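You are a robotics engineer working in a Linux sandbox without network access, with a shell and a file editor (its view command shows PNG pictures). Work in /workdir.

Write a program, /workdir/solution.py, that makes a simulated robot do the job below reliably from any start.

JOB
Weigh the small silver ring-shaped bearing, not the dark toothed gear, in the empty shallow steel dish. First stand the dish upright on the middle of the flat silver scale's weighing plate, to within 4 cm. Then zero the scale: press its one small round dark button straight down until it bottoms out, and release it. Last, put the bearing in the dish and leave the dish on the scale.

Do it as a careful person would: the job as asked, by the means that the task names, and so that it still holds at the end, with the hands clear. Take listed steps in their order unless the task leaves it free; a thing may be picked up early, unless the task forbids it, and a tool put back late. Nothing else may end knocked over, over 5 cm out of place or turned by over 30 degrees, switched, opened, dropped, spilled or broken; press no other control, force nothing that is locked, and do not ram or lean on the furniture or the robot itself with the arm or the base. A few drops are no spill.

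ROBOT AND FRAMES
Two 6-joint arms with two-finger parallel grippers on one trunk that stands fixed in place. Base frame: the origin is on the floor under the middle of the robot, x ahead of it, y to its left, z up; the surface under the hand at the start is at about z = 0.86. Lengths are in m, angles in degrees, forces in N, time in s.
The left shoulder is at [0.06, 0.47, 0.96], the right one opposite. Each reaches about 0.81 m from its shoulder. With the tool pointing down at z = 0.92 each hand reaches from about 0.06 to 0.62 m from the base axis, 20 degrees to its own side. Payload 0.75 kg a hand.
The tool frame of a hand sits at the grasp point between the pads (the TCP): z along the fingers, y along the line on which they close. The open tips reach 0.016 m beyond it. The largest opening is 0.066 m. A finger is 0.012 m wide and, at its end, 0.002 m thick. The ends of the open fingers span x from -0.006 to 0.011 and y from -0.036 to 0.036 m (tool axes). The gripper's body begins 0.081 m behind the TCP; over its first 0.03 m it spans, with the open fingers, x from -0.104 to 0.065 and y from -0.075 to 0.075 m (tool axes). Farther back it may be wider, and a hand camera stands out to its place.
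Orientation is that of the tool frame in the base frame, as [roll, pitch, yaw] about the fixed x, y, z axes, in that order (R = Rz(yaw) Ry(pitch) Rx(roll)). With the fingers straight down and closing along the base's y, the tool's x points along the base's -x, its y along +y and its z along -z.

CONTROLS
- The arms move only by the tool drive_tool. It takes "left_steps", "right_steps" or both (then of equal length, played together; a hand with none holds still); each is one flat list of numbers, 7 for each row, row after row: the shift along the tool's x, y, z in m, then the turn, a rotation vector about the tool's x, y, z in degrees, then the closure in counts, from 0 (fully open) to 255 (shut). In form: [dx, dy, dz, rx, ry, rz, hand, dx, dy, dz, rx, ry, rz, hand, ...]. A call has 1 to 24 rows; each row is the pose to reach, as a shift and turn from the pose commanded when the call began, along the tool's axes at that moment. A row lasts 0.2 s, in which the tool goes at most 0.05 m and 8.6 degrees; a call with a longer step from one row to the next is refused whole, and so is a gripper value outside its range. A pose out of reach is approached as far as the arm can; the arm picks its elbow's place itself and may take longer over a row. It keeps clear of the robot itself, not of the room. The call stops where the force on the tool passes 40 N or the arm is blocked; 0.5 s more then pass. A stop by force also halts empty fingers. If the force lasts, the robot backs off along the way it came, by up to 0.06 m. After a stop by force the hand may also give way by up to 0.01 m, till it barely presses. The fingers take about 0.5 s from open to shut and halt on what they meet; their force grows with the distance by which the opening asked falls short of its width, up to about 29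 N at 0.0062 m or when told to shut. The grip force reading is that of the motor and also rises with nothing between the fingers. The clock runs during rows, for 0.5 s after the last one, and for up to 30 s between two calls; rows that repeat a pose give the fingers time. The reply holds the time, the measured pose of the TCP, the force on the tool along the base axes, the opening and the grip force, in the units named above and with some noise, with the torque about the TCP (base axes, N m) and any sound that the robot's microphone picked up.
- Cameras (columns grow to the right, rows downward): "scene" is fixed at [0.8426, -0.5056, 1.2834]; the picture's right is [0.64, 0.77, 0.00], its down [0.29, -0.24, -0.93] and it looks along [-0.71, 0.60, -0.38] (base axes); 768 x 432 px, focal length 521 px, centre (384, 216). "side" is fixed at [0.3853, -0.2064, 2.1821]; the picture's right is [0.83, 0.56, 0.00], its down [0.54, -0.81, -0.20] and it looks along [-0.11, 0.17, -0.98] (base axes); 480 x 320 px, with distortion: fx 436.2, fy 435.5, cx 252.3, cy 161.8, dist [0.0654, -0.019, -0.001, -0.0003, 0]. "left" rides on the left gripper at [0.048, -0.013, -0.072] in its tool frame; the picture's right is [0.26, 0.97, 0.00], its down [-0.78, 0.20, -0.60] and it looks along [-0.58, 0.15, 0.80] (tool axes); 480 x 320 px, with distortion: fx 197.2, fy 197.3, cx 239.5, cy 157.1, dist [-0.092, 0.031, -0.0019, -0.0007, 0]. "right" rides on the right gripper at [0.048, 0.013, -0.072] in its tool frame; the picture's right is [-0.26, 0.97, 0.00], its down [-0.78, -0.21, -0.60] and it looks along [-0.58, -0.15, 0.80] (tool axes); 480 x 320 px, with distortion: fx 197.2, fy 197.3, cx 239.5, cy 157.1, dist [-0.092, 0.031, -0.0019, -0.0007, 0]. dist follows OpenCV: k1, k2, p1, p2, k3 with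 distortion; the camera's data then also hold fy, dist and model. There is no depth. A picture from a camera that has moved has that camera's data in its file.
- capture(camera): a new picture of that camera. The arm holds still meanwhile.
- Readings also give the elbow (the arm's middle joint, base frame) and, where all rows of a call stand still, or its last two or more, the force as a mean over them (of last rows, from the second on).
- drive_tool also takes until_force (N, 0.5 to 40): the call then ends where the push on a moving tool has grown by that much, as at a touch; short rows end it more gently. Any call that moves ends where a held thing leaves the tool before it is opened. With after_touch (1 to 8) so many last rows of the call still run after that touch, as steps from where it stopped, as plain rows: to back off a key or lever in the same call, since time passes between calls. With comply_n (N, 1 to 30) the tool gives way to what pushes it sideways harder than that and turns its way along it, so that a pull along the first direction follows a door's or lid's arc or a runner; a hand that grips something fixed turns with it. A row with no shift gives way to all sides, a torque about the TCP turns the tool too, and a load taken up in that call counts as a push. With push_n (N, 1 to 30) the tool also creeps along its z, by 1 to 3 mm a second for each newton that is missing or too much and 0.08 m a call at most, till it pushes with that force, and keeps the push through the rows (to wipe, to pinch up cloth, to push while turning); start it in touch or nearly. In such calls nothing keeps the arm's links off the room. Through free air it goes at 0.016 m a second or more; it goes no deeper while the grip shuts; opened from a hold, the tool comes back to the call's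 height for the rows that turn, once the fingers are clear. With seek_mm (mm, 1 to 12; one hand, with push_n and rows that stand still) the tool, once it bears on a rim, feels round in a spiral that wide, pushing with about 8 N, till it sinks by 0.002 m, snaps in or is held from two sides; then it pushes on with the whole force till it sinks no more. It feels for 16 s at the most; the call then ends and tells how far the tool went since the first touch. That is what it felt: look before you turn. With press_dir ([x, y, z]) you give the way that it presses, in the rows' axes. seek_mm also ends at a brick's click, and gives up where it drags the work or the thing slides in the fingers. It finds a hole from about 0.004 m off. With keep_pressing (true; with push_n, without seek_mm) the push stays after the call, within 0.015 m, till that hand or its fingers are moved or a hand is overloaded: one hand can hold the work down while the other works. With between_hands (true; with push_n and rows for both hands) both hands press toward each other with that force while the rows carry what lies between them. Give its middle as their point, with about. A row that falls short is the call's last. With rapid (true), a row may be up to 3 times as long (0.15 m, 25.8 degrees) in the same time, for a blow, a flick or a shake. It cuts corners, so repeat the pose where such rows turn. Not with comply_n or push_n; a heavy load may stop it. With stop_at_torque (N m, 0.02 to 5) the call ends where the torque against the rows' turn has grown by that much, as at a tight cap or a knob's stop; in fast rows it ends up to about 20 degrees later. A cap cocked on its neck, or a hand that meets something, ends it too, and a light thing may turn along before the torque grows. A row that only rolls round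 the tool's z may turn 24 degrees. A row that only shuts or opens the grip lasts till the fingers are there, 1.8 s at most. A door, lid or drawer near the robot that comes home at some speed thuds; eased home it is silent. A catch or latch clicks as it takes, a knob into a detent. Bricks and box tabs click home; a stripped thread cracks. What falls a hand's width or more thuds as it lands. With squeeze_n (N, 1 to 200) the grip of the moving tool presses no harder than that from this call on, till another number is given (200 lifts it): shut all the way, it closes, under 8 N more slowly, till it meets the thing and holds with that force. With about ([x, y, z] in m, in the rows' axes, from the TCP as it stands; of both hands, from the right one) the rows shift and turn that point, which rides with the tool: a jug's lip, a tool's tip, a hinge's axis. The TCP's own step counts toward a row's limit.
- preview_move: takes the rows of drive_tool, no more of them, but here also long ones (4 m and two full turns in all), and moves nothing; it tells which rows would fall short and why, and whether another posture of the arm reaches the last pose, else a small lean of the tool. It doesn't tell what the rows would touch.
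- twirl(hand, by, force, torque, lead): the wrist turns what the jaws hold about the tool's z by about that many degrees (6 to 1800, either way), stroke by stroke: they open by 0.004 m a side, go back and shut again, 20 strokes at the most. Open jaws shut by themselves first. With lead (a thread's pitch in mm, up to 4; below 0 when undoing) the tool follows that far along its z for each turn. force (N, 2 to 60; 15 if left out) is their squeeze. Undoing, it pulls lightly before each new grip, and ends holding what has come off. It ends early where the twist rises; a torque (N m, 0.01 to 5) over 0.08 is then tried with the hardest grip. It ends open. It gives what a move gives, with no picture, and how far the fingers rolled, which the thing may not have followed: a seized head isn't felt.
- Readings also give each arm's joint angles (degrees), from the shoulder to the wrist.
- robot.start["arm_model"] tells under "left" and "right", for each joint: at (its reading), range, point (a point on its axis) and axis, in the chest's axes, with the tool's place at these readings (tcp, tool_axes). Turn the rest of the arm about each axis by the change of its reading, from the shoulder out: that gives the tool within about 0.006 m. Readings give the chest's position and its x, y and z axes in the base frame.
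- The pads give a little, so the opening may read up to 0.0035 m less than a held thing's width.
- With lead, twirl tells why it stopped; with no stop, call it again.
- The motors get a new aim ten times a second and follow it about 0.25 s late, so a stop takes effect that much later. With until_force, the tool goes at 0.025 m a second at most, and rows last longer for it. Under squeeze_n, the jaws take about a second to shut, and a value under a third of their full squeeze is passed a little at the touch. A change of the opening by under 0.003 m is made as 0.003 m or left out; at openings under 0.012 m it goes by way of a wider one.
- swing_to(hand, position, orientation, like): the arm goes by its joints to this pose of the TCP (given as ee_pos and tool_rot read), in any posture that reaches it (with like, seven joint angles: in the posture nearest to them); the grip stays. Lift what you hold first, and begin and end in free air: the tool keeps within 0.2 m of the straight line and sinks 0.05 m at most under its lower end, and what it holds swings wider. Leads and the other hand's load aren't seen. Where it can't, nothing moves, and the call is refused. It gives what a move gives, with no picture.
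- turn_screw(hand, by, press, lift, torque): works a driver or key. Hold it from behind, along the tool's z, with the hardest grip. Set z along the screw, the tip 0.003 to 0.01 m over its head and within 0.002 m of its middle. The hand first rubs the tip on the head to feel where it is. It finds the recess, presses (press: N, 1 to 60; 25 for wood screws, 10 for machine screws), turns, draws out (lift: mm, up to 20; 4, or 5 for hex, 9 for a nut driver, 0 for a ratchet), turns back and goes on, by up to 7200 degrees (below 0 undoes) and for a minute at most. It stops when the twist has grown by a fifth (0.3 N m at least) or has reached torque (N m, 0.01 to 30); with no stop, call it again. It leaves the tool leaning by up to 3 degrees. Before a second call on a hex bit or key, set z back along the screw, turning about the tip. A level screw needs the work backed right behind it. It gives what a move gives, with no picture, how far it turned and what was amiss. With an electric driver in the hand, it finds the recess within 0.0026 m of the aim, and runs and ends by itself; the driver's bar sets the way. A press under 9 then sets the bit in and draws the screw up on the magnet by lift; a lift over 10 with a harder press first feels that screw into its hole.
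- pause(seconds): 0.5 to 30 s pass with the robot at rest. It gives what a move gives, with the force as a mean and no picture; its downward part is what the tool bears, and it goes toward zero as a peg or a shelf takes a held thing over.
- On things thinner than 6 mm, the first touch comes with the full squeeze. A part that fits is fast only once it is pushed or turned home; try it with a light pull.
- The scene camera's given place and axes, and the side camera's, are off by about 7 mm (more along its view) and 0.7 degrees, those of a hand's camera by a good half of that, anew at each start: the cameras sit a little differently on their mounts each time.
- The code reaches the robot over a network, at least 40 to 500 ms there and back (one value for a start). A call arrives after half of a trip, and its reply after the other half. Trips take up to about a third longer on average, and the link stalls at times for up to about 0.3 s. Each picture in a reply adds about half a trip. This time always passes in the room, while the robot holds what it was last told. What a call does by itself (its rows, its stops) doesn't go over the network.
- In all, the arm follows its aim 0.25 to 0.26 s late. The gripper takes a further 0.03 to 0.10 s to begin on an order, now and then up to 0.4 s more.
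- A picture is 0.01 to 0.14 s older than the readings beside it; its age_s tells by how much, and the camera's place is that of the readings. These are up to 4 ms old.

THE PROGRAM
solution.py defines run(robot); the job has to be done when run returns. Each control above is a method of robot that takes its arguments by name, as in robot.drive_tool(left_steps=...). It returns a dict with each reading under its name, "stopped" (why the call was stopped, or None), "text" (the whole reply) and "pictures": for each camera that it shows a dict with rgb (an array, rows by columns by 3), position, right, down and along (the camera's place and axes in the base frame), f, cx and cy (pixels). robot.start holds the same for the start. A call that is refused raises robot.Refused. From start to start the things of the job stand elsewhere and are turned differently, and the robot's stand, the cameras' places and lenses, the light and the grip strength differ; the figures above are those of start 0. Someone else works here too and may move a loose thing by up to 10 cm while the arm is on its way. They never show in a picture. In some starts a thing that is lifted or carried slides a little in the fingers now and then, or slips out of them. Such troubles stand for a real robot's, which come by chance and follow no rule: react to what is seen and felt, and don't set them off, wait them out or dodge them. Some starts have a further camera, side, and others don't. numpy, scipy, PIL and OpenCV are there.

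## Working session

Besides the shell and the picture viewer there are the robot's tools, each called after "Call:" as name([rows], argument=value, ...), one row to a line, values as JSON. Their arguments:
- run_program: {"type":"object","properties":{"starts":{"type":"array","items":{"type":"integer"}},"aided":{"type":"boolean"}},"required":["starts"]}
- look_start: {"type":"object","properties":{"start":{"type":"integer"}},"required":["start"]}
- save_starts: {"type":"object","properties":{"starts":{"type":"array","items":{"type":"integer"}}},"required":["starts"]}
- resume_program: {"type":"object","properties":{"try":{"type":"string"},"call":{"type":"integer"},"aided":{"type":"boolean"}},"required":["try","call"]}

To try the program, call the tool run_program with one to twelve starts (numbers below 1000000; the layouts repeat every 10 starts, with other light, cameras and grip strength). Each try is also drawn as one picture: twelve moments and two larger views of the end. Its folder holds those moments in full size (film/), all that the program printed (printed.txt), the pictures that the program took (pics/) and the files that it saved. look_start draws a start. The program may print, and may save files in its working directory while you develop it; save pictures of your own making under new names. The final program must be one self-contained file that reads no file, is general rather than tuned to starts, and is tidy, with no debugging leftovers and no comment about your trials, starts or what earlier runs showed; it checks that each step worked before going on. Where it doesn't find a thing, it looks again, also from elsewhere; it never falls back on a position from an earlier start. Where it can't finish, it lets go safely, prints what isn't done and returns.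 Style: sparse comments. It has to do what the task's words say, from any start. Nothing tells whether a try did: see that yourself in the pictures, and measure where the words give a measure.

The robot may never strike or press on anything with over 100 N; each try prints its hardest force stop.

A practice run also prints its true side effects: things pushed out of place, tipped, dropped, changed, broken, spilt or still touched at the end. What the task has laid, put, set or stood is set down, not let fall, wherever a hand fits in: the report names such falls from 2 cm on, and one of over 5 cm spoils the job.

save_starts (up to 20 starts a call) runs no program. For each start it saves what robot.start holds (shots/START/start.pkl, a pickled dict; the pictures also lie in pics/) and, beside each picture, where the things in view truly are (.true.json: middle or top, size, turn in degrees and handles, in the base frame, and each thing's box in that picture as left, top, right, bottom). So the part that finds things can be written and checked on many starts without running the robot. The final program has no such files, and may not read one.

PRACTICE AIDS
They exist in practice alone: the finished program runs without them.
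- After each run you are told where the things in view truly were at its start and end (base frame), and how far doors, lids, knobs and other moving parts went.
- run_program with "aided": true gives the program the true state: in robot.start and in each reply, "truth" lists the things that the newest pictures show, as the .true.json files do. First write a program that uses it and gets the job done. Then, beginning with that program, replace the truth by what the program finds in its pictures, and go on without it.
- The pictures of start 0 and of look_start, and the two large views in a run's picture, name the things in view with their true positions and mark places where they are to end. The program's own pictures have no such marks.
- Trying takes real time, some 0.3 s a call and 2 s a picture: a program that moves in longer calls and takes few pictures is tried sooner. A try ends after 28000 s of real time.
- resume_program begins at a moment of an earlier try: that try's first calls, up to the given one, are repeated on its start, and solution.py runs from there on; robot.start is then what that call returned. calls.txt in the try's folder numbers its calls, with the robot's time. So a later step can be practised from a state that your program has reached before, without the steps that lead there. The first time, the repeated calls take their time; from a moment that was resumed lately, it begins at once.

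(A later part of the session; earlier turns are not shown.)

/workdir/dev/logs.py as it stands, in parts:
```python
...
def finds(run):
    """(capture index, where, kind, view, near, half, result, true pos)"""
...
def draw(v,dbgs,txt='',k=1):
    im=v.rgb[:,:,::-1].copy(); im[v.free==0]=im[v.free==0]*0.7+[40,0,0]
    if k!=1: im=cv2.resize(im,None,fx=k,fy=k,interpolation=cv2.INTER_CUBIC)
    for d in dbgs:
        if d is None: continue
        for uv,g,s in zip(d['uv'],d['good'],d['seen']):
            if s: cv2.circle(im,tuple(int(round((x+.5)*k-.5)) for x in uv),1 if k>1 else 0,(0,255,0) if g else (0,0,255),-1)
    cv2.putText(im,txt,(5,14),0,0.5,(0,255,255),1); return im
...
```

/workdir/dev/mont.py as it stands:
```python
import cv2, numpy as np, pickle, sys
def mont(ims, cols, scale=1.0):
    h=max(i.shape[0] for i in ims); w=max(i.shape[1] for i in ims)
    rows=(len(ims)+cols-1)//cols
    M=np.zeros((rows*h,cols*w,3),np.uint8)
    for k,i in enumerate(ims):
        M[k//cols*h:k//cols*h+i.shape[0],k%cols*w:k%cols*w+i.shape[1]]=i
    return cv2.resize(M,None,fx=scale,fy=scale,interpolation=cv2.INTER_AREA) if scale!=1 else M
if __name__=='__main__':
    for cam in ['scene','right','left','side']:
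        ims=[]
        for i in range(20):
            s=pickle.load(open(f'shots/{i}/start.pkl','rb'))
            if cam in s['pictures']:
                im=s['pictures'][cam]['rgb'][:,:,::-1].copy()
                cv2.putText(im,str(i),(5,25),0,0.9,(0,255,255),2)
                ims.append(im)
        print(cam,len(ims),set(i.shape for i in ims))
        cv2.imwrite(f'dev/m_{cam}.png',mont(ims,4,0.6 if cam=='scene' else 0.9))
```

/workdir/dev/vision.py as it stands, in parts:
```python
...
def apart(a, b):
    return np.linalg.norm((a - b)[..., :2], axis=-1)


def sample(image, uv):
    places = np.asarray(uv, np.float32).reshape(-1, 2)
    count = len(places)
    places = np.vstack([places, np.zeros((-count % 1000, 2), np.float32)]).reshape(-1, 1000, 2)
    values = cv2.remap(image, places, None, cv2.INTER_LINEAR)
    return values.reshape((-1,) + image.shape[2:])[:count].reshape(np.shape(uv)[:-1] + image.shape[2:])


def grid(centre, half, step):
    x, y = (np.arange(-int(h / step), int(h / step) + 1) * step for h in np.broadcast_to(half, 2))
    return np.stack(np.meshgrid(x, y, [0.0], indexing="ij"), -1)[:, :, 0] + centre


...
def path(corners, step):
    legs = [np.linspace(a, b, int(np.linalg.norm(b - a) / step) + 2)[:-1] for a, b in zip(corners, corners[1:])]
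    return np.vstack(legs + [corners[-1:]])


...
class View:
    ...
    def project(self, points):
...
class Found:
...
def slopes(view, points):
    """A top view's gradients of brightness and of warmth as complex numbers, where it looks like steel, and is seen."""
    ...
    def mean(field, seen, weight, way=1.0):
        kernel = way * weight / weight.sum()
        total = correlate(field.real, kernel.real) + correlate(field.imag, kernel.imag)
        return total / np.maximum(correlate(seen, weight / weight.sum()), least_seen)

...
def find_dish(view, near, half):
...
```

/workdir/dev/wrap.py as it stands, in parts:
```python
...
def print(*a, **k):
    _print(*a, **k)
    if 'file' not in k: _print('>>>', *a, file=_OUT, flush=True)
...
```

```bash
cd /workdir && cat > dev/t7.py <<'E'
import sys,glob; sys.path.insert(0,'dev')
from logs import *
import vision as V
ob=V.best_of; V.best_of=lambda c,l=0:ob(c,-9)
ims=[]
for run,want in (('runs/021_start1004',(6,13)),('runs/021_start1011',(6,)),('runs/021_start1003',(6,))):
    for n,where,kind,v,near,half,r,t in finds(run):
        if n in want and kind=='dish':
            f=V.find_dish(v,near,half); rims=grid(near,0.09,0.0015); light,warm,steel,seen=slopes(v,rims); inside=apart(rims,near)<0.065
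            print(run,n,where,f.score,f.pos-near,'seen',seen[inside].mean().round(2),'steel of seen',(steel[inside].sum()/seen[inside].sum()).round(2))
            top=sample(v.rgb.astype(np.float32),v.project(rims))[...,::-1]*(0.3+0.7*seen[...,None]); top[(seen>0)&(steel==0)&inside]=(0,0,255)
            ims+= [cv2.resize(draw(v,[],f'{run[14:]}:{n}'),(360,240)),np.pad(cv2.resize(top.astype(np.uint8),(240,240)),((0,0),(60,60),(0,0)))]
cv2.imwrite('dev/v.png',mont(ims,4))
E
python dev/t7.py
```

```text
runs/021_start1004 6 place_dish/confirm/look 1.152079086303711 [ 0.0015 -0.0015 -0.004 ] seen 0.38 steel of seen 0.7
runs/021_start1004 13 place_dish/confirm/look 1.6264718770980835 [0.     0.0015 0.    ] seen 0.35 steel of seen 1.0
runs/021_start1011 6 place_dish/confirm/look 1.4831492710113525 [ 0.0015  0.0015 -0.004 ] seen 0.21 steel of seen 1.0
runs/021_start1003 6 place_dish/confirm/look 1.6587387323379517 [0. 0. 0.] seen 0.38 steel of seen 1.0
```

View /workdir/dev/v.png

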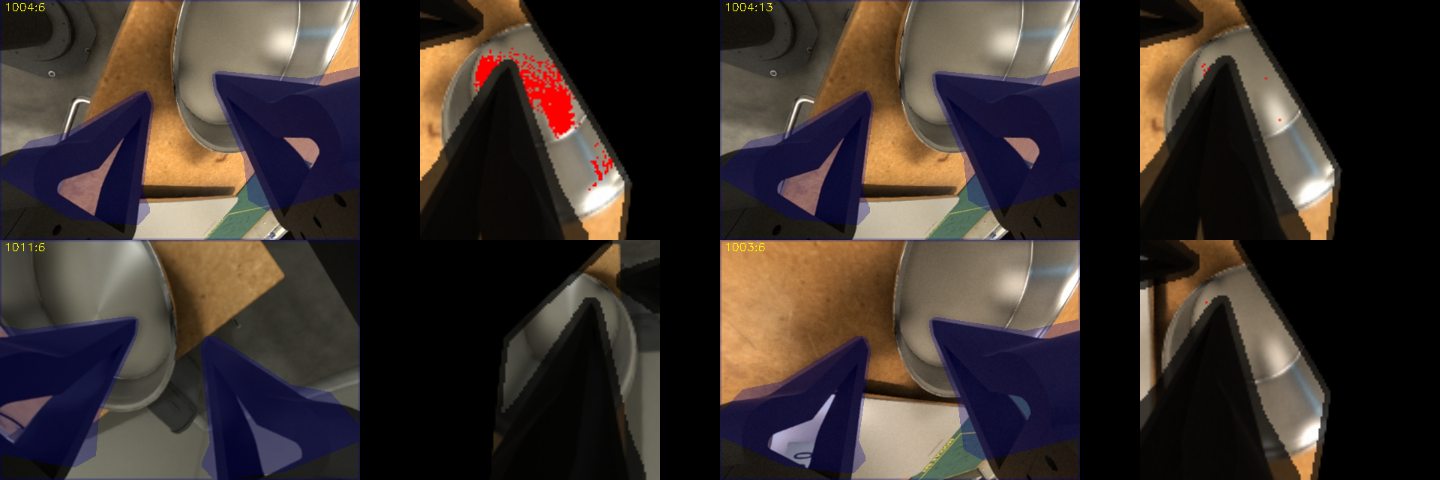

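```bash
cd /workdir; cat dev/vision.py; cat dev/t7.py; cat dev/build.py
```

```text
"""Stands the dish on the scale, zeroes the scale and lays the bearing in the dish."""
import itertools
from dataclasses import dataclass
from operator import attrgetter
from typing import Callable

import cv2
import numpy as np
from scipy.spatial.transform import Rotation

BENCH_Z = 0.86
BENCH_MIDDLE, BENCH_HALF = np.array([0.42, 0.0]), np.array([0.26, 0.56])
BENCH_COLOUR = np.array([199, 144, 80], np.float32)

# The scale's frame: origin on its top face under the button, x toward the plate, y toward the display.
SCALE_HEIGHT = 0.018
SCALE_BOX = np.array([[-0.024, -0.030], [0.196, 0.140]])
SCALE_CORNER = 0.019
PLATE = np.array([0.104, 0.055, 0.0])
DISPLAY, DISPLAY_HALF = np.array([0.0, 0.055, 0.0]), np.array([0.012, 0.030, 0.0])
DIGIT_WIDTH = 0.0099
BUTTON_RADIUS, BUTTON_HEIGHT = 0.009, 0.003

DISH_RADIUS, DISH_HEIGHT, DISH_FLOOR = 0.074, 0.042, 0.013
DISH_GOAL, BESIDE = PLATE + [0.004, 0.002, DISH_HEIGHT], 0.21
GRIP_RADIUS, GRIP_DEPTH, WALL_FLARE = 0.0635, 0.021, np.radians(21)
BEARING_HEIGHT, BEARING_WIDTH, SEAL = 0.009, 0.028, (0.0090, 0.0118)

OPEN, AJAR = 0.066, 0.046
TIP = np.array([0.0033, 0.0, 0.016])
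WRIST_TO_TIP, REACH = 0.216, 0.56
TRAVEL_Z = BENCH_Z + 0.11
UP = np.array([0.0, 0.0, 1.0])
LIGHT, WARM, GREEN = np.eye(3)
STEPS = ("stand the dish on the scale", "zero the scale", "put the bearing in the dish")


def turn(vector):
    return Rotation.from_rotvec(vector).as_matrix()


def unit(vector):
    return vector / (np.linalg.norm(vector, axis=-1, keepdims=True) + 1e-12)


def flat(vector):
    return vector * [1, 1, 0]


def apart(a, b):
    return np.linalg.norm((a - b)[..., :2], axis=-1)


def sample(image, uv):
    places = np.asarray(uv, np.float32).reshape(-1, 2)
    count = len(places)
    places = np.vstack([places, np.zeros((-count % 1000, 2), np.float32)]).reshape(-1, 1000, 2)
    values = cv2.remap(image, places, None, cv2.INTER_LINEAR)
    return values.reshape((-1,) + image.shape[2:])[:count].reshape(np.shape(uv)[:-1] + image.shape[2:])


def grid(centre, half, step):
    x, y = (np.arange(-int(h / step), int(h / step) + 1) * step for h in np.broadcast_to(half, 2))
    return np.stack(np.meshgrid(x, y, [0.0], indexing="ij"), -1)[:, :, 0] + centre


def arc(centre, radius, count, start=0, end=360):
    angles = np.radians(np.linspace(start, end, count + 1))
    return np.array(centre) + radius * np.c_[np.cos(angles), np.sin(angles), 0 * angles]


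def path(corners, step):
    legs = [np.linspace(a, b, int(np.linalg.norm(b - a) / step) + 2)[:-1] for a, b in zip(corners, corners[1:])]
    return np.vstack(legs + [corners[-1:]])


def balanced(rgb):
    """A picture with its colour cast and brightness evened out by the look of the bench's wood."""
    rgb = np.asarray(rgb, np.float32)
    wood = (rgb[..., 0] - rgb[..., 2] > 0.45 * (rgb.mean(2) + 25)) & (rgb[..., 0] < 250)
    if wood.mean() < 0.02:
        return rgb
    gains = np.clip(BENCH_COLOUR / (np.median(rgb[wood], 0) + 1), 0.6, 1.8)
    return np.minimum(rgb * gains, 255 * gains.min())


class View:
    """A picture, its camera, and the pixels that the fingers leave free."""

    def __init__(self, picture):
        self.pos = np.array(picture["position"], float)
        self.rot = Rotation.from_matrix(np.array([picture[k] for k in ("right", "down", "along")]).T).as_matrix()
        self.focal = np.array([picture["f"], picture.get("fy", picture["f"])])
        self.centre = np.array([picture["cx"], picture["cy"]])
        self.dist = np.array(picture.get("dist", np.zeros(5)), float)
        r, g, b = cv2.split(balanced(picture["rgb"]))
        self.tones = cv2.GaussianBlur(cv2.merge([(r + g + b) / 3, r - b, g - (r + b) / 2]), (0, 0), 0.6)
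        self.free = np.zeros(r.shape, np.float32)
        self.free[2:-2, 2:-2] = 1

    def project(self, points):
        q = (points - self.pos) @ self.rot
        x, y = np.moveaxis(np.clip(q[..., :2] / np.maximum(q[..., 2:], 1e-6), -4, 4), -1, 0)
        k1, k2, p1, p2, k3 = self.dist
        s = np.minimum(x * x + y * y, 3.0)
        gain = 1 + s * (k1 + s * (k2 + s * k3))
        u = x * gain + 2 * p1 * x * y + p2 * (s + 2 * x * x)
        v = y * gain + 2 * p2 * x * y + p1 * (s + 2 * y * y)
        return np.stack([u, v], -1) * self.focal + self.centre

    def at(self, points):
        uv = self.project(points)
        return sample(self.tones, uv), sample(self.free, uv) > 0.99

    def edges(self, uv, normal, weights, reach):
        """The strongest step of the expected kind along each normal: its offset, its strength, and if it is in view."""
        offsets = np.arange(-reach - 1.5, reach + 1.6, 0.5)
        line = uv[:, None] + normal[:, None] * offsets[:, None]
        side = normal[:, None, ::-1] * [1, -1]
        tones = sum(sample(self.tones, line + k * side) for k in (-1, 0, 1)) / 3
        slope = tones[:, 4:] - tones[:, :-4]
        response = np.einsum("nkc,nc->nk", slope, weights)
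        seen = sample(self.free, line) > 0.99
        seen = seen[:, 4:] & seen[:, :-4]
        response[~seen] = np.inf
        peaks = (response[:, 1:-1] > response[:, :-2]) & (response[:, 1:-1] >= response[:, 2:]) & seen[:, 1:-1]
        response[~seen] = 0
        strengths, offsets = peaks * response[:, 1:-1], offsets[3:-3]
        best = np.argmax(strengths * np.exp(-0.5 * (offsets / reach) ** 2), 1)
        rows = np.arange(len(uv))
        a, b, c = (response[rows, best + k] for k in range(3))
        shift = offsets[best] + 0.25 * np.clip((a - c) / np.minimum(a - 2 * b + c, -1e-6), -1, 1)
        return shift, strengths[rows, best], seen[:, seen.shape[1] // 2]


class Shape:
    """Curves of a thing, each as (points, the change of tones across it)."""

    def __init__(self, *curves):
        parts = []
        for index, (points, weights) in enumerate(curves):
            n = len(points) - 1
            parts.append((points[:-1], unit(np.gradient(points, axis=0))[:-1], np.tile(weights, (n, 1)), [index] * n))
        self.points, self.tangents, self.weights, self.curve = map(np.concatenate, zip(*parts))


@dataclass
class Found:
    pos: np.ndarray
    rot: np.ndarray
    score: float = 0.0
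    seen: np.ndarray = None
    matched: np.ndarray = None

    def place(self, local):
        return self.pos + local @ self.rot.T


def fit(view, shape, pos, rot, spread, reaches, faint=5.0):
    """The pose near (pos, rot) that lays the shape on the picture's edges; spread is its uncertainty in m and rad."""
    spread = np.array(spread, float)
    x = np.zeros(6)

    def pose(x):
        return pos + x[:3] * spread[:3], turn(x[3:] * spread[3:]) @ rot

    def pixels(x, points=shape.points):
        p, r = pose(x)
        return view.project(p + points @ r.T)

    for reach in reaches:
        uv = pixels(x)
        normal = unit(pixels(x, shape.points + 1e-4 * shape.tangents) - uv)[:, ::-1] * [-1, 1]
        shift, strength, seen = view.edges(uv, normal, shape.weights, reach)
        found = seen & (strength > faint)
        target = uv + normal * shift[:, None]
        weight = found * np.minimum(1, strength / (3 * faint)) / (0.6 * reach) ** 2
        for stage in (0.8, 0.5, 0.35, 0.35):
            uv = pixels(x)
            miss = np.sum((target - uv) * normal, 1)
            jac = np.stack([np.sum((pixels(x + 1e-3 * e) - uv) * normal, 1) * 1e3 for e in np.eye(6)], 1)
            w = weight / (1 + (miss / (stage * reach)) ** 2) ** 2
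            x = x + np.linalg.solve(jac.T @ (jac * w[:, None]) + np.eye(6), jac.T @ (w * miss) - x)
    good = found & (np.abs(miss) < 0.6 * reach)
    count = np.bincount(shape.curve, seen)
    matched = np.bincount(shape.curve, good) / np.maximum(count, 1)
    return Found(*pose(x), seen=count / np.bincount(shape.curve), matched=matched)


def finger_edges(width, side, length):
    outer = np.array([0.0081, side * (width / 2 + 0.0026), TIP[2]])
    inner = np.array([-0.0013, side * (width / 2 - 0.0003), TIP[2]])
    front, back = np.array([0.21, side * 0.41, -1]), np.array([-0.356, side * 0.097, -1])
    return [np.linspace(outer + length * front, outer + 0.002 * front, 15),
            np.linspace([outer[0] - 0.001, *inner[1:]], inner + [0.001, 0, 0], 9),
            np.linspace(inner + 0.002 * back, inner + length * back, 15)]


def scale_shape():
    (x0, y0), (x1, y1) = SCALE_BOX + [[SCALE_CORNER], [-SCALE_CORNER]]
    corners = [arc([x, y, 0], SCALE_CORNER, 5, 90 * k, 90 * k + 90)
               for k, (x, y) in enumerate([(x1, y1), (x0, y1), (x0, y0), (x1, y0)])]
    outline = path(np.vstack(corners + [corners[0][:1]]), 0.006)
    display = DISPLAY + DISPLAY_HALF * np.array([[1, 1, 0], [-1, 1, 0], [-1, -1, 0], [1, -1, 0], [1, 1, 0]])
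    return Shape((arc([0, 0, 0.002], BUTTON_RADIUS, 28), LIGHT), (path(display, 0.003), -2.5 * GREEN),
                 (outline, 0.55 * WARM - 0.25 * LIGHT + 0.15 * GREEN))


FINGERS = Shape(*[(edge[::side], LIGHT) for side in (-1, 1) for edge in finger_edges(OPEN, side, 0.03)])
SCALE = scale_shape()
BEARING = Shape((arc([0, 0, 0], SEAL[0], 30), -LIGHT), (arc([0, 0, 0], SEAL[1], 40), LIGHT))


def correlate(image, kernel):
    return cv2.filter2D(image.astype(np.float32), -1, kernel.astype(np.float32), borderType=cv2.BORDER_CONSTANT)


def ring_match(light, seen, step, radii, levels):
    """Normalised correlation of a top view with a round pattern that is given by its radial profile."""
    r = np.linalg.norm(grid(0, radii[-1], step), axis=-1)
    weight = ((r >= radii[0]) & (r <= radii[-1])).astype(float)
    weight /= weight.sum()
    pattern = np.interp(r, radii, levels)
    pattern -= np.sum(weight * pattern)
    variance = np.maximum(correlate(light * light, weight) - correlate(light, weight) ** 2, 0) + 25
    match = correlate(light, weight * pattern) / np.sqrt(variance * np.sum(weight * pattern ** 2))
    return match * (correlate(seen, weight) > 0.85)


def peaks(score, gap, least, count):
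    tops = np.argwhere((score == cv2.dilate(score, np.ones((2 * gap + 1,) * 2, np.uint8))) & (score > least))
    return sorted(map(tuple, tops), key=lambda index: -score[index])[:count]


def best_of(candidates, least=0.0):
    return max((found for found in candidates if found and found.score > least), key=attrgetter("score"), default=None)


def find_scale(view, near, half):
    step = 0.00125
    points = grid(near, half, step)
    tones, seen = view.at(points)
    match = ring_match(tones[..., 0], seen, step, [0.004, 0.008, 0.010, 0.0145], [0, 0, 1, 1])
    turns = turn(np.radians(np.arange(0, 360, 4))[:, None] * UP)
    window = grid(DISPLAY, [0.009, 0.024], 0.003).reshape(-1, 3)
    frame = np.vstack([np.linspace([x, 0.02, 0], [x, 0.09, 0], 15) for x in (-0.018, 0.019)]
                      + [np.linspace([-0.012, y, 0], [0.012, y, 0], 6) for y in (0.017, 0.098)])
    guesses = []
    for index in peaks(match, 6, 0.4, 25):
        (inside, visible), (around, _) = (view.at(points[index] + local @ turns.transpose(0, 2, 1))
                                          for local in (window, frame))
        green = inside[..., 2].mean(1) - np.percentile(around[..., 2], 70, axis=1)
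        score = (green - 0.2 * np.abs(inside[..., 1].mean(1) - 15)) * visible.mean(1)
        guesses.append((score.max() * match[index], points[index], turns[score.argmax()]))
    candidates = []
    for _, pos, rot in sorted(guesses, key=lambda guess: -guess[0])[:3]:
        found = fit(view, SCALE, pos, rot, [0.01, 0.01, 0.015, 0.07, 0.07, 0.1], [9, 7, 5, 3, 2, 2])
        button, display, outline = found.matched
        found.score = button * (0.4 * display + 0.7 * outline) * min(1, *found.seen / [0.7, 0.6, 0.2])
        candidates.append(found)
    return best_of(candidates, 0.5)


def slopes(view, points):
    """A top view's gradients of brightness and of warmth as complex numbers, where it looks like steel, and is seen."""
    tones, seen = view.at(points)
    light, warm, green = np.moveaxis(tones, -1, 0)
    layers = cv2.GaussianBlur(np.dstack([np.log(light + 10), warm / (light + 25)]), (0, 0), 0.8)
    seen = cv2.erode(seen.astype(np.uint8), np.ones((5, 5), np.uint8))
    slope = seen[..., None] * (np.gradient(layers, axis=0) + 1j * np.gradient(layers, axis=1))
    return slope[..., 0], slope[..., 1], seen * (warm < 0.4 * light + 8) * (green < 12) * (light > 38), seen


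def dish_match(view, rims, step, least_seen):
    """For each rim centre, how well the rim's two edges, the floor's edge and the floor's radial sheen agree."""
    spokes = grid(0, 0.08, step) @ [1, 1j, 0]
    r, outward = np.abs(spokes), np.exp(1j * np.angle(spokes))

    def mean(field, seen, weight, way=1.0):
        kernel = way * weight / weight.sum()
        total = correlate(field.real, kernel.real) + correlate(field.imag, kernel.imag)
        return total / np.maximum(correlate(seen, weight / weight.sum()), least_seen)

    def soft(slope, knee):
        return slope / np.hypot(np.abs(slope), knee)

    inner, outer, floor = (np.exp(-0.5 * ((r - radius) / step) ** 2) for radius in (0.0685, DISH_RADIUS, 0.0635))
    light, warm, steel, seen = slopes(view, rims)
    inside = np.minimum(1, mean(steel, seen, r < 0.065) / 0.85)
    match = mean(soft(light, 0.03), seen, inner, outward) + mean(soft(warm, 0.03), seen, outer, outward)
    match += mean(soft(light, 0.03) ** 2, seen, outer, outward ** 2)
    light, _, _, seen = slopes(view, rims - 0.036 * UP)
    match += mean(soft(light, 0.02) ** 2, seen, floor, outward ** 2)
    match += mean(soft(light, 0.008) ** 2, seen, (r < 0.042) / np.maximum(r, 0.008), -outward ** 2)
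    return match * inside ** 2


def find_dish(view, near, half):
    step, rise = 0.0015, max(0.004, 0.022 * (view.pos[2] - near[2]))
    levels = round(min(0.018, 0.15 * np.max(half)) / rise)
    least_seen = 0.3 if np.max(half) < 0.05 else 0.6
    candidates = []
    for level in rise * np.arange(-levels, levels + 1):
        rims = grid(near + level * UP, np.add(half, 0.08), step)
        match = dish_match(view, rims, step, least_seen) * np.all(np.abs(rims - near)[..., :2] <= half, -1)
        index = np.unravel_index(match.argmax(), match.shape)
        candidates.append(Found(rims[index], np.eye(3), match[index] - 5 * abs(level)))
    return best_of(candidates, 1.2)


def find_bearing(view, near, half):
    step = 0.0008
    points = grid(near, half, step)
    tones, seen = view.at(points)
    sizes, profile = (0.88, 1.0, 1.13), np.array([0.0068, 0.0082, 0.0104, 0.0126, 0.0140])
    matches = [ring_match(tones[..., 0], seen, step, profile * size, [1, 1, 0, 1, 1]) for size in sizes]
    match, size = np.max(matches, 0), np.argmax(matches, 0)
    candidates = []
    for index in peaks(match, 8, 0.25, 6):
        pos = view.pos + (points[index] - view.pos) / sizes[size[index]]
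        found = fit(view, BEARING, pos, np.eye(3), [0.01, 0.01, 0.02, 0.05, 0.05, 1e-6], [3, 2, 2], faint=2.0)
        inner, seal, outer = (view.at(found.place(arc([0, 0, 0], r, 36)))[0] for r in (0.0078, 0.0104, 0.0130))
        ringed = np.mean(np.minimum(inner[:, 0], outer[:, 0]) > 1.06 * seal[:, 0] + 1)
        light = np.median(outer[:, 0])
        silver = min(1, light / 90) ** 2 * (np.median(seal[:, 1]) < 0.5 * light)
        found.score = match[index] * ringed * found.matched.min() * silver
        candidates.append(found)
    return best_of(candidates, 0.2)


def count_digits(view, scale):
    """The number of digits on the display, from the length of its text; 0 if it cannot be read."""
    step = 0.0005
    tones, seen = view.at(scale.place(grid(DISPLAY, [0.008, 0.027], step)))
    light = tones[..., 0]
    ink = 1 - np.percentile(light, 10, axis=0) / (np.percentile(light, 85) + 1)
    if not seen.all() or ink.max() < 0.2:
        return 0
    return max(0, round(np.ptp(np.flatnonzero(ink > 0.5 * ink.max())) * step / DIGIT_WIDTH) - 2)


def fit_fingers(view, pos, rot):
    """How far the camera truly sits from its given place on the hand, from the open fingertips' outline."""
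    candidates = []
    for shift in itertools.product((-0.004, 0.0, 0.004), repeat=3):
        found = fit(view, FINGERS, pos + rot @ shift, rot, [0.004] * 3 + [1e-6] * 3, [6, 3, 2], faint=10.0)
        darkest = view.at(found.place(FINGERS.points * [0.7, 1.03, 1] + [0.001, 0, -0.002]))[0][:, 0]
        found.score = found.matched.mean() * np.mean(darkest < 75)
        candidates.append(found)
    best = best_of(candidates, 0.5)
    return (rot.T @ (pos - best.pos), best.score) if best else (np.zeros(3), 0.0)


def hide_fingers(view, pos, rot, width):
    mask = np.zeros(view.free.shape, np.uint8)
    for side in (-1, 1):
        front, tip, back = finger_edges(width, side, 0.065)
        ends = np.vstack([front[-1] + 0.002 * unit(front[-1] - front[0]), tip[[0, -1]]])
        root = [[x, side * (width / 2 + y), z] for x, z in ((0.018, -0.03), (-0.022, -0.045)) for y in (0, 0.042)]
        for part in (np.vstack([front, ends, back]), np.vstack([root, front[0], back[-1]])):
            cv2.fillConvexPoly(mask, cv2.convexHull(view.project(pos + part @ rot.T).astype(np.int32)), 1)
    view.free[cv2.dilate(mask, np.ones((7, 7), np.uint8)) > 0] = 0
import sys,glob; sys.path.insert(0,'dev')
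from logs import *
import vision as V
ob=V.best_of; V.best_of=lambda c,l=0:ob(c,-9)
ims=[]
for run,want in (('runs/021_start1004',(6,13)),('runs/021_start1011',(6,)),('runs/021_start1003',(6,))):
    for n,where,kind,v,near,half,r,t in finds(run):
        if n in want and kind=='dish':
            f=V.find_dish(v,near,half); rims=grid(near,0.09,0.0015); light,warm,steel,seen=slopes(v,rims); inside=apart(rims,near)<0.065
            print(run,n,where,f.score,f.pos-near,'seen',seen[inside].mean().round(2),'steel of seen',(steel[inside].sum()/seen[inside].sum()).round(2))
            top=sample(v.rgb.astype(np.float32),v.project(rims))[...,::-1]*(0.3+0.7*seen[...,None]); top[(seen>0)&(steel==0)&inside]=(0,0,255)
            ims+= [cv2.resize(draw(v,[],f'{run[14:]}:{n}'),(360,240)),np.pad(cv2.resize(top.astype(np.uint8),(240,240)),((0,0),(60,60),(0,0)))]
cv2.imwrite('dev/v.png',mont(ims,4))
import sys
src=open('dev/vision.py').read().rstrip()+'\n\n\n'+open('dev/control.py').read()
if 'final' in sys.argv:
    src=''.join(l for l in src.splitlines(True) if '#DEV' not in l)
else:
    src+='\n\n'+open('dev/wrap.py').read()
    for extra in sys.argv[1:]: src+='\n\n'+open(extra).read()
open('solution.py','w').write(src); compile(src,'solution.py','exec')
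```

```bash
cd /workdir; cat dev/control.py
```

```text
class Setback(Exception):
    """A step did not work; the job goes on from a fresh look."""


class NotFound(Exception):
    """A thing could not be seen from anywhere."""


def pointing(yaw, lean=np.zeros(3)):
    """Tool axes with the fingers down and turned by yaw, then the wrist tipped toward lean by its length in rad."""
    return turn(np.cross(UP, lean)) @ turn(yaw * UP) @ np.diag([-1.0, 1.0, -1.0])


def heading(vector):
    return np.arctan2(vector[1], vector[0])


@dataclass
class Load:
    """A held thing: its place in the tool's axes, the opening, the pose at which it was taken, the height reached."""
    thing: Found
    offset: np.ndarray
    width: float
    tip: np.ndarray
    rot: np.ndarray
    height: float = 0.0


class Hand:
    """An arm, steered by the point between its fingertips. Its read axes are corrected by the tilt that it has seen."""

    def __init__(self, robot, side):
        self.robot, self.side = robot, side
        start = robot.start
        joint = np.array(start["arm_model"][side]["point"][1])
        self.shoulder = start["chest position"] + joint @ start["chest axes"]
        self.home = np.array([self.shoulder[0] + 0.2, 0.68 * self.shoulder[1], BENCH_Z + 0.22])
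        self.tilt, self.reach, self.opening, self.load = np.eye(3), REACH, OPEN, None
        self.read(start)
        self.command = self.axes
        view = View(start["pictures"][side])
        self.camera_pos, self.camera_rot = (view.pos - self.tcp) @ self.axes, self.axes.T @ view.rot
        self.camera_shift, self.camera_score = np.zeros(3), 0.0

    @property
    def rot(self):
        return self.tilt @ self.axes

    @property
    def tip(self):
        return self.tcp + self.rot @ TIP

    def read(self, reply):
        self.tcp = np.array(reply[self.side + "_ee_pos"])
        self.axes = Rotation.from_euler("xyz", reply[self.side + "_tool_rot"], degrees=True).as_matrix()
        self.width, self.force = reply[self.side + "_grip_width"], np.array(reply[self.side + "_wrist_force"])

    def view(self, picture):
        view = View(picture)
        self.axes = view.rot @ self.camera_rot.T
        self.tcp = view.pos - self.axes @ self.camera_pos
        if self.camera_score < 0.8 and self.width > OPEN - 0.001:
            shift, score = fit_fingers(view, self.tcp, self.axes)
            if score > self.camera_score:
                self.camera_shift, self.camera_score = shift, score
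        view.pos, view.rot = self.tcp + self.rot @ (self.camera_pos + self.camera_shift), self.tilt @ view.rot
        hide_fingers(view, self.tcp, self.rot, self.width)
        return view

    def look(self):
        return self.view(self.robot.capture(camera=self.side)["pictures"][self.side])

    def level(self, view, found):
        """Learns the hand's tilt from a thing that lies level, and turns the view and the thing to match."""
        correction = turn(np.cross(found.rot[:, 2], UP))
        if found.score > 0.75 and (correction @ self.tilt)[2, 2] > np.cos(np.radians(9)):
            self.tilt = correction @ self.tilt
            for thing in (view, found):
                thing.pos, thing.rot = self.tcp + correction @ (thing.pos - self.tcp), correction @ thing.rot

    def inward(self, point):
        return unit(flat(self.shoulder - point))

    def stretch(self, tip, rot):
        return np.linalg.norm(tip - WRIST_TO_TIP * self.tilt.T @ rot[:, 2] - self.shoulder)

    def over(self, point, distance, yaw):
        """The pose that aims the fingers at point from that far, leaning only as much as the reach demands."""
        for lean in np.radians(np.arange(0, 46, 2)):
            rot = pointing(yaw, lean * self.inward(point))
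            if self.stretch(point - distance * rot[:, 2], rot) < self.reach:
                break
        return point - distance * rot[:, 2], rot

    def drive(self, shift=np.zeros(3), spin=np.zeros(3), pace=0.035, rest=1, **options):
        """Shifts the commanded pose and turns it by a rotation vector, both given in base axes."""
        count = max(1, int(np.ceil(max(np.linalg.norm(shift) / pace, np.linalg.norm(spin) / 0.12))))
        shares = np.minimum(np.arange(1, min(count + rest, 24) + 1) / count, 1)
        steps = np.outer(shares, np.r_[shift @ self.command, np.degrees(spin @ self.command)])
        rows = np.c_[steps, np.full(len(steps), 255 * (1 - self.opening / OPEN))]
        reply = self.robot.drive_tool(**{self.side + "_steps": rows.ravel().tolist()}, **options)
        self.read(reply)
        self.command = turn(shares[-1] * spin) @ self.command
        if reply["stopped"] or Rotation.from_matrix(self.command.T @ self.axes).magnitude() > 0.08:
            self.command = self.axes
        if self.load:
            self.load.thing.pos = self.tip + self.rot @ self.load.offset
            self.load.height = max(self.load.height, self.tip[2])
            if self.width < 0.4 * self.load.width:
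                self.load = None
                raise Setback(f"the {self.side} hand lost its load")
        if reply["stopped"]:
            # Near full stretch the joints' friction alone can read as a large force.
            self.reach -= 0.012 * (self.stretch(self.tip, self.rot) > self.reach - 0.02)
            raise Setback(f"the {self.side} arm was stopped")
        return reply

    def spin_to(self, rot):
        return Rotation.from_matrix(self.tilt.T @ rot @ self.axes.T).as_rotvec()

    def move(self, tip, rot, within=0.015, pace=0.035):
        for _ in range(4):
            self.drive(tip - rot @ TIP - self.tcp, self.spin_to(rot), pace)
            miss = np.linalg.norm(tip - self.tip)
            if miss < within:
                return
        if miss > 0.03:
            raise Setback(f"the {self.side} hand did not get to its place")

    def travel(self, tip, rot, within=0.015):
        if apart(tip, self.tip) > 0.04 and self.tip[2] < TRAVEL_Z - 0.02:
            self.move(*self.over(flat(self.tip) + TRAVEL_Z * UP, 0, heading(-self.rot[:, 0])), within=0.025)
        if apart(tip, self.tip) > 0.04 and tip[2] < TRAVEL_Z - 0.02:
            self.move(tip + (TRAVEL_Z - tip[2]) * UP, rot, within=0.025)
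        self.move(tip, rot, within)

    def carry(self, tip, rot):
        for stop in path(np.array([self.tip, tip]), 0.07)[1:-1]:
            self.move(stop, rot, within=0.025, pace=0.02)
        self.move(tip, rot, within=0.005, pace=0.02)

    def lower(self, goal, rot, beyond, way=-UP):
        """Creeps to goal and that far beyond it; true if a touch ended that, felt as growing lag and force."""
        start, lag, friction = self.tip, 0.0, None
        while (left := (goal - self.tip) @ way) > 0.002 - beyond:
            if friction is None and left < 0.015 and (self.tip - start) @ way > 0.010:
                lag, friction = 0.0, -self.force @ way
            before, step = self.tip, min(np.clip(left - 0.005, 0.0025, 0.008), left + beyond)
            self.drive(step * way + 0.7 * (goal - before - left * way), 0.5 * self.spin_to(rot))
            lag, push = max(0.0, lag + 0.85 * step - (self.tip - before) @ way), -self.force @ way
            if friction is None:
                touched = lag > 0.02 or lag > 0.003 and push > 22
            else:
                touched = lag > 0.005 or lag > 0.001 and push > friction + 6
                friction += 0.5 * (push - friction) * (lag < 0.001)
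            if touched:
                self.drive(-min(lag + 0.001, 0.008) * way)
                return True
        return False

    def open_to(self, opening):
        self.opening, self.load = opening, None
        self.drive(rest=3)

    def grasp(self, thing, least, most):
        self.open_to(0.0)
        if not least < self.width < most:
            self.open_to(AJAR)
            raise Setback(f"the {self.side} hand missed its grip")
        self.load = Load(thing, (thing.pos - self.tip) @ self.rot, self.width, self.tip, self.rot)

    def withdraw(self):
        self.move(self.tip - 0.06 * self.rot[:, 2], self.rot, within=0.025, pace=0.015)
        self.open_to(OPEN)

    def let_go(self):
        """Sets a load down where it was taken, and backs the hand off."""
        if self.load:
            tip, rot, height = self.load.tip, self.load.rot, self.load.height
            if apart(tip, self.tip) > 0.02:
                self.move(flat(self.tip) + height * UP, self.rot, within=0.008, pace=0.015)
                self.carry(flat(tip) + height * UP, rot)
            self.lower(tip, rot, 0.015)
            self.open_to(AJAR)
        if self.opening < OPEN:
            self.withdraw()

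    def park(self):
        if np.linalg.norm(self.tip - self.home) > 0.04:
            self.travel(self.home, pointing(0), within=0.03)


@dataclass(frozen=True)
class Kind:
    name: str
    find: Callable
    height: float
    distance: float
    focus: tuple = (0.0, 0.0, 0.0)

    def anywhere(self, view):
        return self.find(view, np.r_[BENCH_MIDDLE, BENCH_Z + self.height], BENCH_HALF)


THE_SCALE = Kind("scale", find_scale, SCALE_HEIGHT, 0.185, (0.02, 0.045, 0.0))
THE_DISH = Kind("dish", find_dish, DISH_HEIGHT, 0.14)
THE_BEARING = Kind("bearing", find_bearing, BEARING_HEIGHT, 0.13)


def yaw_for(found):
    return np.clip(heading(found.rot[:, 0]), -1.4, 1.4)


def wall_grip(rim, side, lean):
    """The pose that pinches the flared wall of a dish with that rim centre, on the given side of it."""
    rot = pointing(heading(side) % np.pi - np.pi / 2, lean * side)
    return rim + GRIP_RADIUS * side - GRIP_DEPTH * UP, rot


def plan_grip(hand, rim, goal):
    """The least lean with which a hand can take the dish from rim to goal, and how far it still falls short."""
    for lean in WALL_FLARE + np.radians(np.arange(0, 11, 2)):
        poses = [wall_grip(centre + 0.02 * UP, hand.inward(goal), lean) for centre in (rim, goal)]
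        short = max(hand.stretch(*pose) for pose in poses) - hand.reach - 0.003
        if short < 0:
            break
    return lean, short


def clear_yaw(view, bearing, dish, scale):
    """The turn of the hand at which both fingers come down on bare bench, away from the dish and the button."""
    yaws = np.radians(np.arange(-90, 91, 10))
    zones = np.vstack([grid([0, side * 0.031, -BEARING_HEIGHT], [0.010, 0.012], 0.002) for side in (-1, 1)])
    spots = bearing.pos + zones.reshape(-1, 3) @ turn(yaws[:, None] * UP).transpose(0, 2, 1)
    tones, seen = view.at(spots)
    wood = tones[..., 1] / (tones[..., 0] + 25) > 0.45
    taken = np.where(seen, ~wood, 0.3) + (apart(spots, scale.pos) < 0.02)
    taken += apart(spots, dish.pos) < DISH_RADIUS + 0.015
    return yaws[np.argmin(taken.mean(1) + 0.02 * np.abs(yaws))]


class Job:
    def __init__(self, robot):
        self.robot = robot
        self.hands = [Hand(robot, side) for side in ("left", "right")]
        pictures = robot.start["pictures"]
        self.cameras = [name for name in ("scene", "side") if name in pictures]
        views = [View(pictures[name]) for name in self.cameras] + [h.view(pictures[h.side]) for h in self.hands]
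        self.last = {kind: best_of(map(kind.anywhere, views)) for kind in (THE_SCALE, THE_DISH, THE_BEARING)}
        self.missed = {kind: [] for kind in self.last}
        self.step = self.presses = 0
        self.clicked = self.zeroed = self.filled = False

    def nearest(self, point):
        return min(self.hands, key=lambda hand: apart(hand.shoulder, point))

    def bring(self, hand, tip, rot, within):
        for other in self.hands:
            if other is not hand:
                other.park()
        hand.travel(tip, rot, within)

    def look_from(self, hand, point, distance, yaw):
        self.bring(hand, *hand.over(point, distance, yaw), within=0.02)
        return hand.look()

    def guesses(self, kind):
        last = self.last[kind]
        yield last
        for name in self.cameras:
            yield kind.anywhere(View(self.robot.capture(camera=name)["pictures"][name]))
        middle = np.r_[BENCH_MIDDLE - [0.06, 0], BENCH_Z]
        spots = (middle + [x, y, 0] for x in (-0.11, 0, 0.11) for y in (-0.36, -0.12, 0.12, 0.36))
        for spot in sorted(spots, key=lambda spot: apart(spot, last.pos if last else middle)):
            yield kind.anywhere(self.look_from(self.nearest(spot), spot, 0.21, 0))

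    def locate(self, kind, preferred=None):
        """Finds a thing from straight above: where it was last seen, else where a wider search suggests."""
        for guess in filter(None, self.guesses(kind)):
            for _ in range(3):
                point = guess.place(kind.focus)
                hand = preferred or self.nearest(point)
                view = self.look_from(hand, point, kind.distance, yaw_for(guess))
                foot = np.clip(guess.pos[2] - kind.height, BENCH_Z, BENCH_Z + SCALE_HEIGHT)
                guess = kind.find(view, flat(guess.pos) + (foot + kind.height) * UP, 0.13)
                if guess is None:
                    break
                if apart(guess.place(kind.focus), point) < 0.045:
                    if kind is THE_SCALE:
                        hand.level(view, guess)
                    self.last[kind] = guess
                    return guess, view, hand
            preferred = None
        raise NotFound(f"the {kind.name} was not found")

    def confirm(self, kind, hand, slack):
        """Finds a thing again from close by. If that fails twice at one place, the view from above has to do."""
        near = self.last[kind].pos
        for _ in range(3):
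            found = kind.find(hand.look(), near, slack + 0.015)
            if found is None or apart(found.pos, near) > slack:
                if any(apart(near, place) < 0.015 for place in self.missed[kind]):
                    break
                self.missed[kind].append(near)
                raise Setback(f"the {kind.name} was not seen where it was expected")
            before, self.last[kind] = self.last[kind], found
            if apart(found.pos, before.pos) < 0.007:
                break
        return self.last[kind]

    def place_dish(self, dish, scale):
        rim = scale.place(DISH_GOAL)
        hand = min(self.hands, key=lambda hand: plan_grip(hand, dish.pos, rim))
        # If neither hand reaches both the dish and the plate, the dish goes next to the scale first.
        relay = plan_grip(hand, dish.pos, rim)[1] > 0 and apart(dish.pos, rim) > BESIDE + 0.03
        hand = self.nearest(dish.pos) if relay else hand
        rim = self.locate(THE_SCALE, hand)[0].place(DISH_GOAL)
        dish = self.locate(THE_DISH, hand)[0]
        if relay:
            rim += BESIDE * unit(flat(dish.pos - rim)) - SCALE_HEIGHT * UP
        tip, rot = wall_grip(dish.pos, hand.inward(rim), plan_grip(hand, dish.pos, rim)[0])
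        goal = tip + rim - dish.pos
        self.bring(hand, tip - 0.055 * rot[:, 2], rot, within=0.012)
        tip += flat(self.confirm(THE_DISH, hand, 0.025).pos - dish.pos)
        hand.open_to(AJAR)
        for distance in (0.032, 0.0):
            if hand.lower(tip - distance * rot[:, 2], rot, 0.0, rot[:, 2]):
                hand.move(hand.tip - 0.01 * rot[:, 2], rot, within=0.004)
            dish = self.confirm(THE_DISH, hand, 0.015)
        hand.grasp(dish, 0.0008, 0.015)
        lifted = hand.tip + 0.04 * UP
        hand.move(lifted, rot, within=0.006, pace=0.01)
        hand.carry(flat(goal) + lifted[2] * UP, rot)
        if not hand.lower(goal, rot, 0.03):
            raise Setback("the dish found nothing to stand on")
        hand.open_to(AJAR)
        hand.withdraw()

    def press_button(self, hand):
        scale = self.last[THE_SCALE]
        yaw = yaw_for(scale)
        for distance in (0.08, 0.034):
            hand.move(*hand.over(scale.place(BUTTON_HEIGHT * UP), distance, yaw), within=0.012)
            scale = self.confirm(THE_SCALE, hand, 0.02)
        hand.open_to(0.0)
        tip, rot = hand.over(scale.place((BUTTON_HEIGHT + 0.010) * UP), 0, yaw)
        if hand.lower(tip, rot, 0.0):
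            raise Setback("the fingers met something above the button")
        reply = hand.drive(rest=15, push_n=min(8 + 5 * self.presses, 18), press_dir=(-UP @ hand.command).tolist())
        self.presses, self.clicked = self.presses + 1, "click" in reply["text"]
        hand.withdraw()

    def take_bearing(self, hand, yaw):
        bearing = self.last[THE_BEARING]
        for distance in (0.06, 0.025):
            hand.move(*hand.over(bearing.pos, distance, yaw), within=0.012)
            bearing = self.confirm(THE_BEARING, hand, 0.02)
        hand.open_to(AJAR)
        tip, rot = hand.over(bearing.pos - BEARING_HEIGHT * UP, 0, yaw)
        for _ in range(3):
            if not hand.lower(tip, rot, 0.012) or hand.tip[2] > tip[2] + 0.008:
                break
            bearing = self.confirm(THE_BEARING, hand, 0.012)
            tip = bearing.pos - BEARING_HEIGHT * UP
            if np.all(np.abs((tip - hand.tip) @ hand.rot[:, :2]) < [0.003, 0.006]):
                return hand.grasp(bearing, BEARING_WIDTH - 0.005, BEARING_WIDTH + 0.004)
            hand.move(tip + 0.022 * UP, rot, within=0.005)
        raise Setback("the fingers did not come down round the bearing")

    def put_bearing(self, hand, yaw):
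        top = self.last[THE_SCALE].pos[2]
        above, rot = hand.over(flat(self.last[THE_DISH].pos) + (top + DISH_HEIGHT + 0.022) * UP, 0, yaw)
        hand.move(flat(hand.tip) + above[2] * UP, hand.rot, within=0.008, pace=0.015)
        hand.carry(above, rot)
        floor = flat(self.confirm(THE_DISH, hand, 0.025).pos) + (top + DISH_FLOOR) * UP
        if not hand.lower(floor, rot, 0.02) or hand.tip[2] > floor[2] + 0.02:
            raise Setback("the bearing did not meet the dish's floor")
        self.filled = True
        hand.open_to(AJAR)
        hand.withdraw()

    def advance(self):
        """Looks at how things stand and does the first step that is still missing; true when none is."""
        scale, view, hand = self.locate(THE_SCALE)
        digits, plate = count_digits(view, scale), scale.place(PLATE)
        dish = find_dish(view, plate + DISH_HEIGHT * UP, 0.06) if self.presses or digits != 1 else None
        self.last[THE_DISH] = dish = dish or self.locate(THE_DISH)[0]
        self.zeroed |= self.presses > 0 and (digits == 1 or self.clicked and (digits == 0 or self.presses > 2))
        off_plate = apart(dish.pos, plate) > (0.032 if self.zeroed else 0.022)
        if off_plate or not self.zeroed and apart(dish.pos, scale.pos) < DISH_RADIUS + 0.028:
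            self.step = 0
            if not self.filled:
                self.presses, self.zeroed = 0, False
            self.place_dish(dish, scale)
        elif not self.zeroed:
            self.step = 1
            self.press_button(hand)
        else:
            self.step = 2
            bearing, view, hand = self.locate(THE_BEARING)
            if apart(bearing.pos, dish.pos) < 0.06:
                return True
            self.filled = False
            yaw = clear_yaw(view, bearing, dish, scale)
            self.take_bearing(hand, yaw)
            self.put_bearing(hand, yaw)
        return False

    def attempt(self, action):
        try:
            return action()
        except (Setback, self.robot.Refused) as trouble:
            print(f"Setback: {trouble}.")
            return False

    def let_go(self):
        for hand in self.hands:
            for _ in range(3):
                if self.attempt(hand.let_go) is None:
                    break


def run(robot):
    job, done = Job(robot), False
    try:
        for _ in range(16):
            done = job.attempt(job.advance)
            job.let_go()
            if done:
                break
    except NotFound as trouble:
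        print(f"Giving up: {trouble}.")
    job.let_go()
    for hand in job.hands:
        job.attempt(hand.park)
    if done:
        print("Done: the bearing lies in the dish on the zeroed scale.")
    else:
        print(f"Not done: {', '.join(STEPS[job.step:])}.")
```

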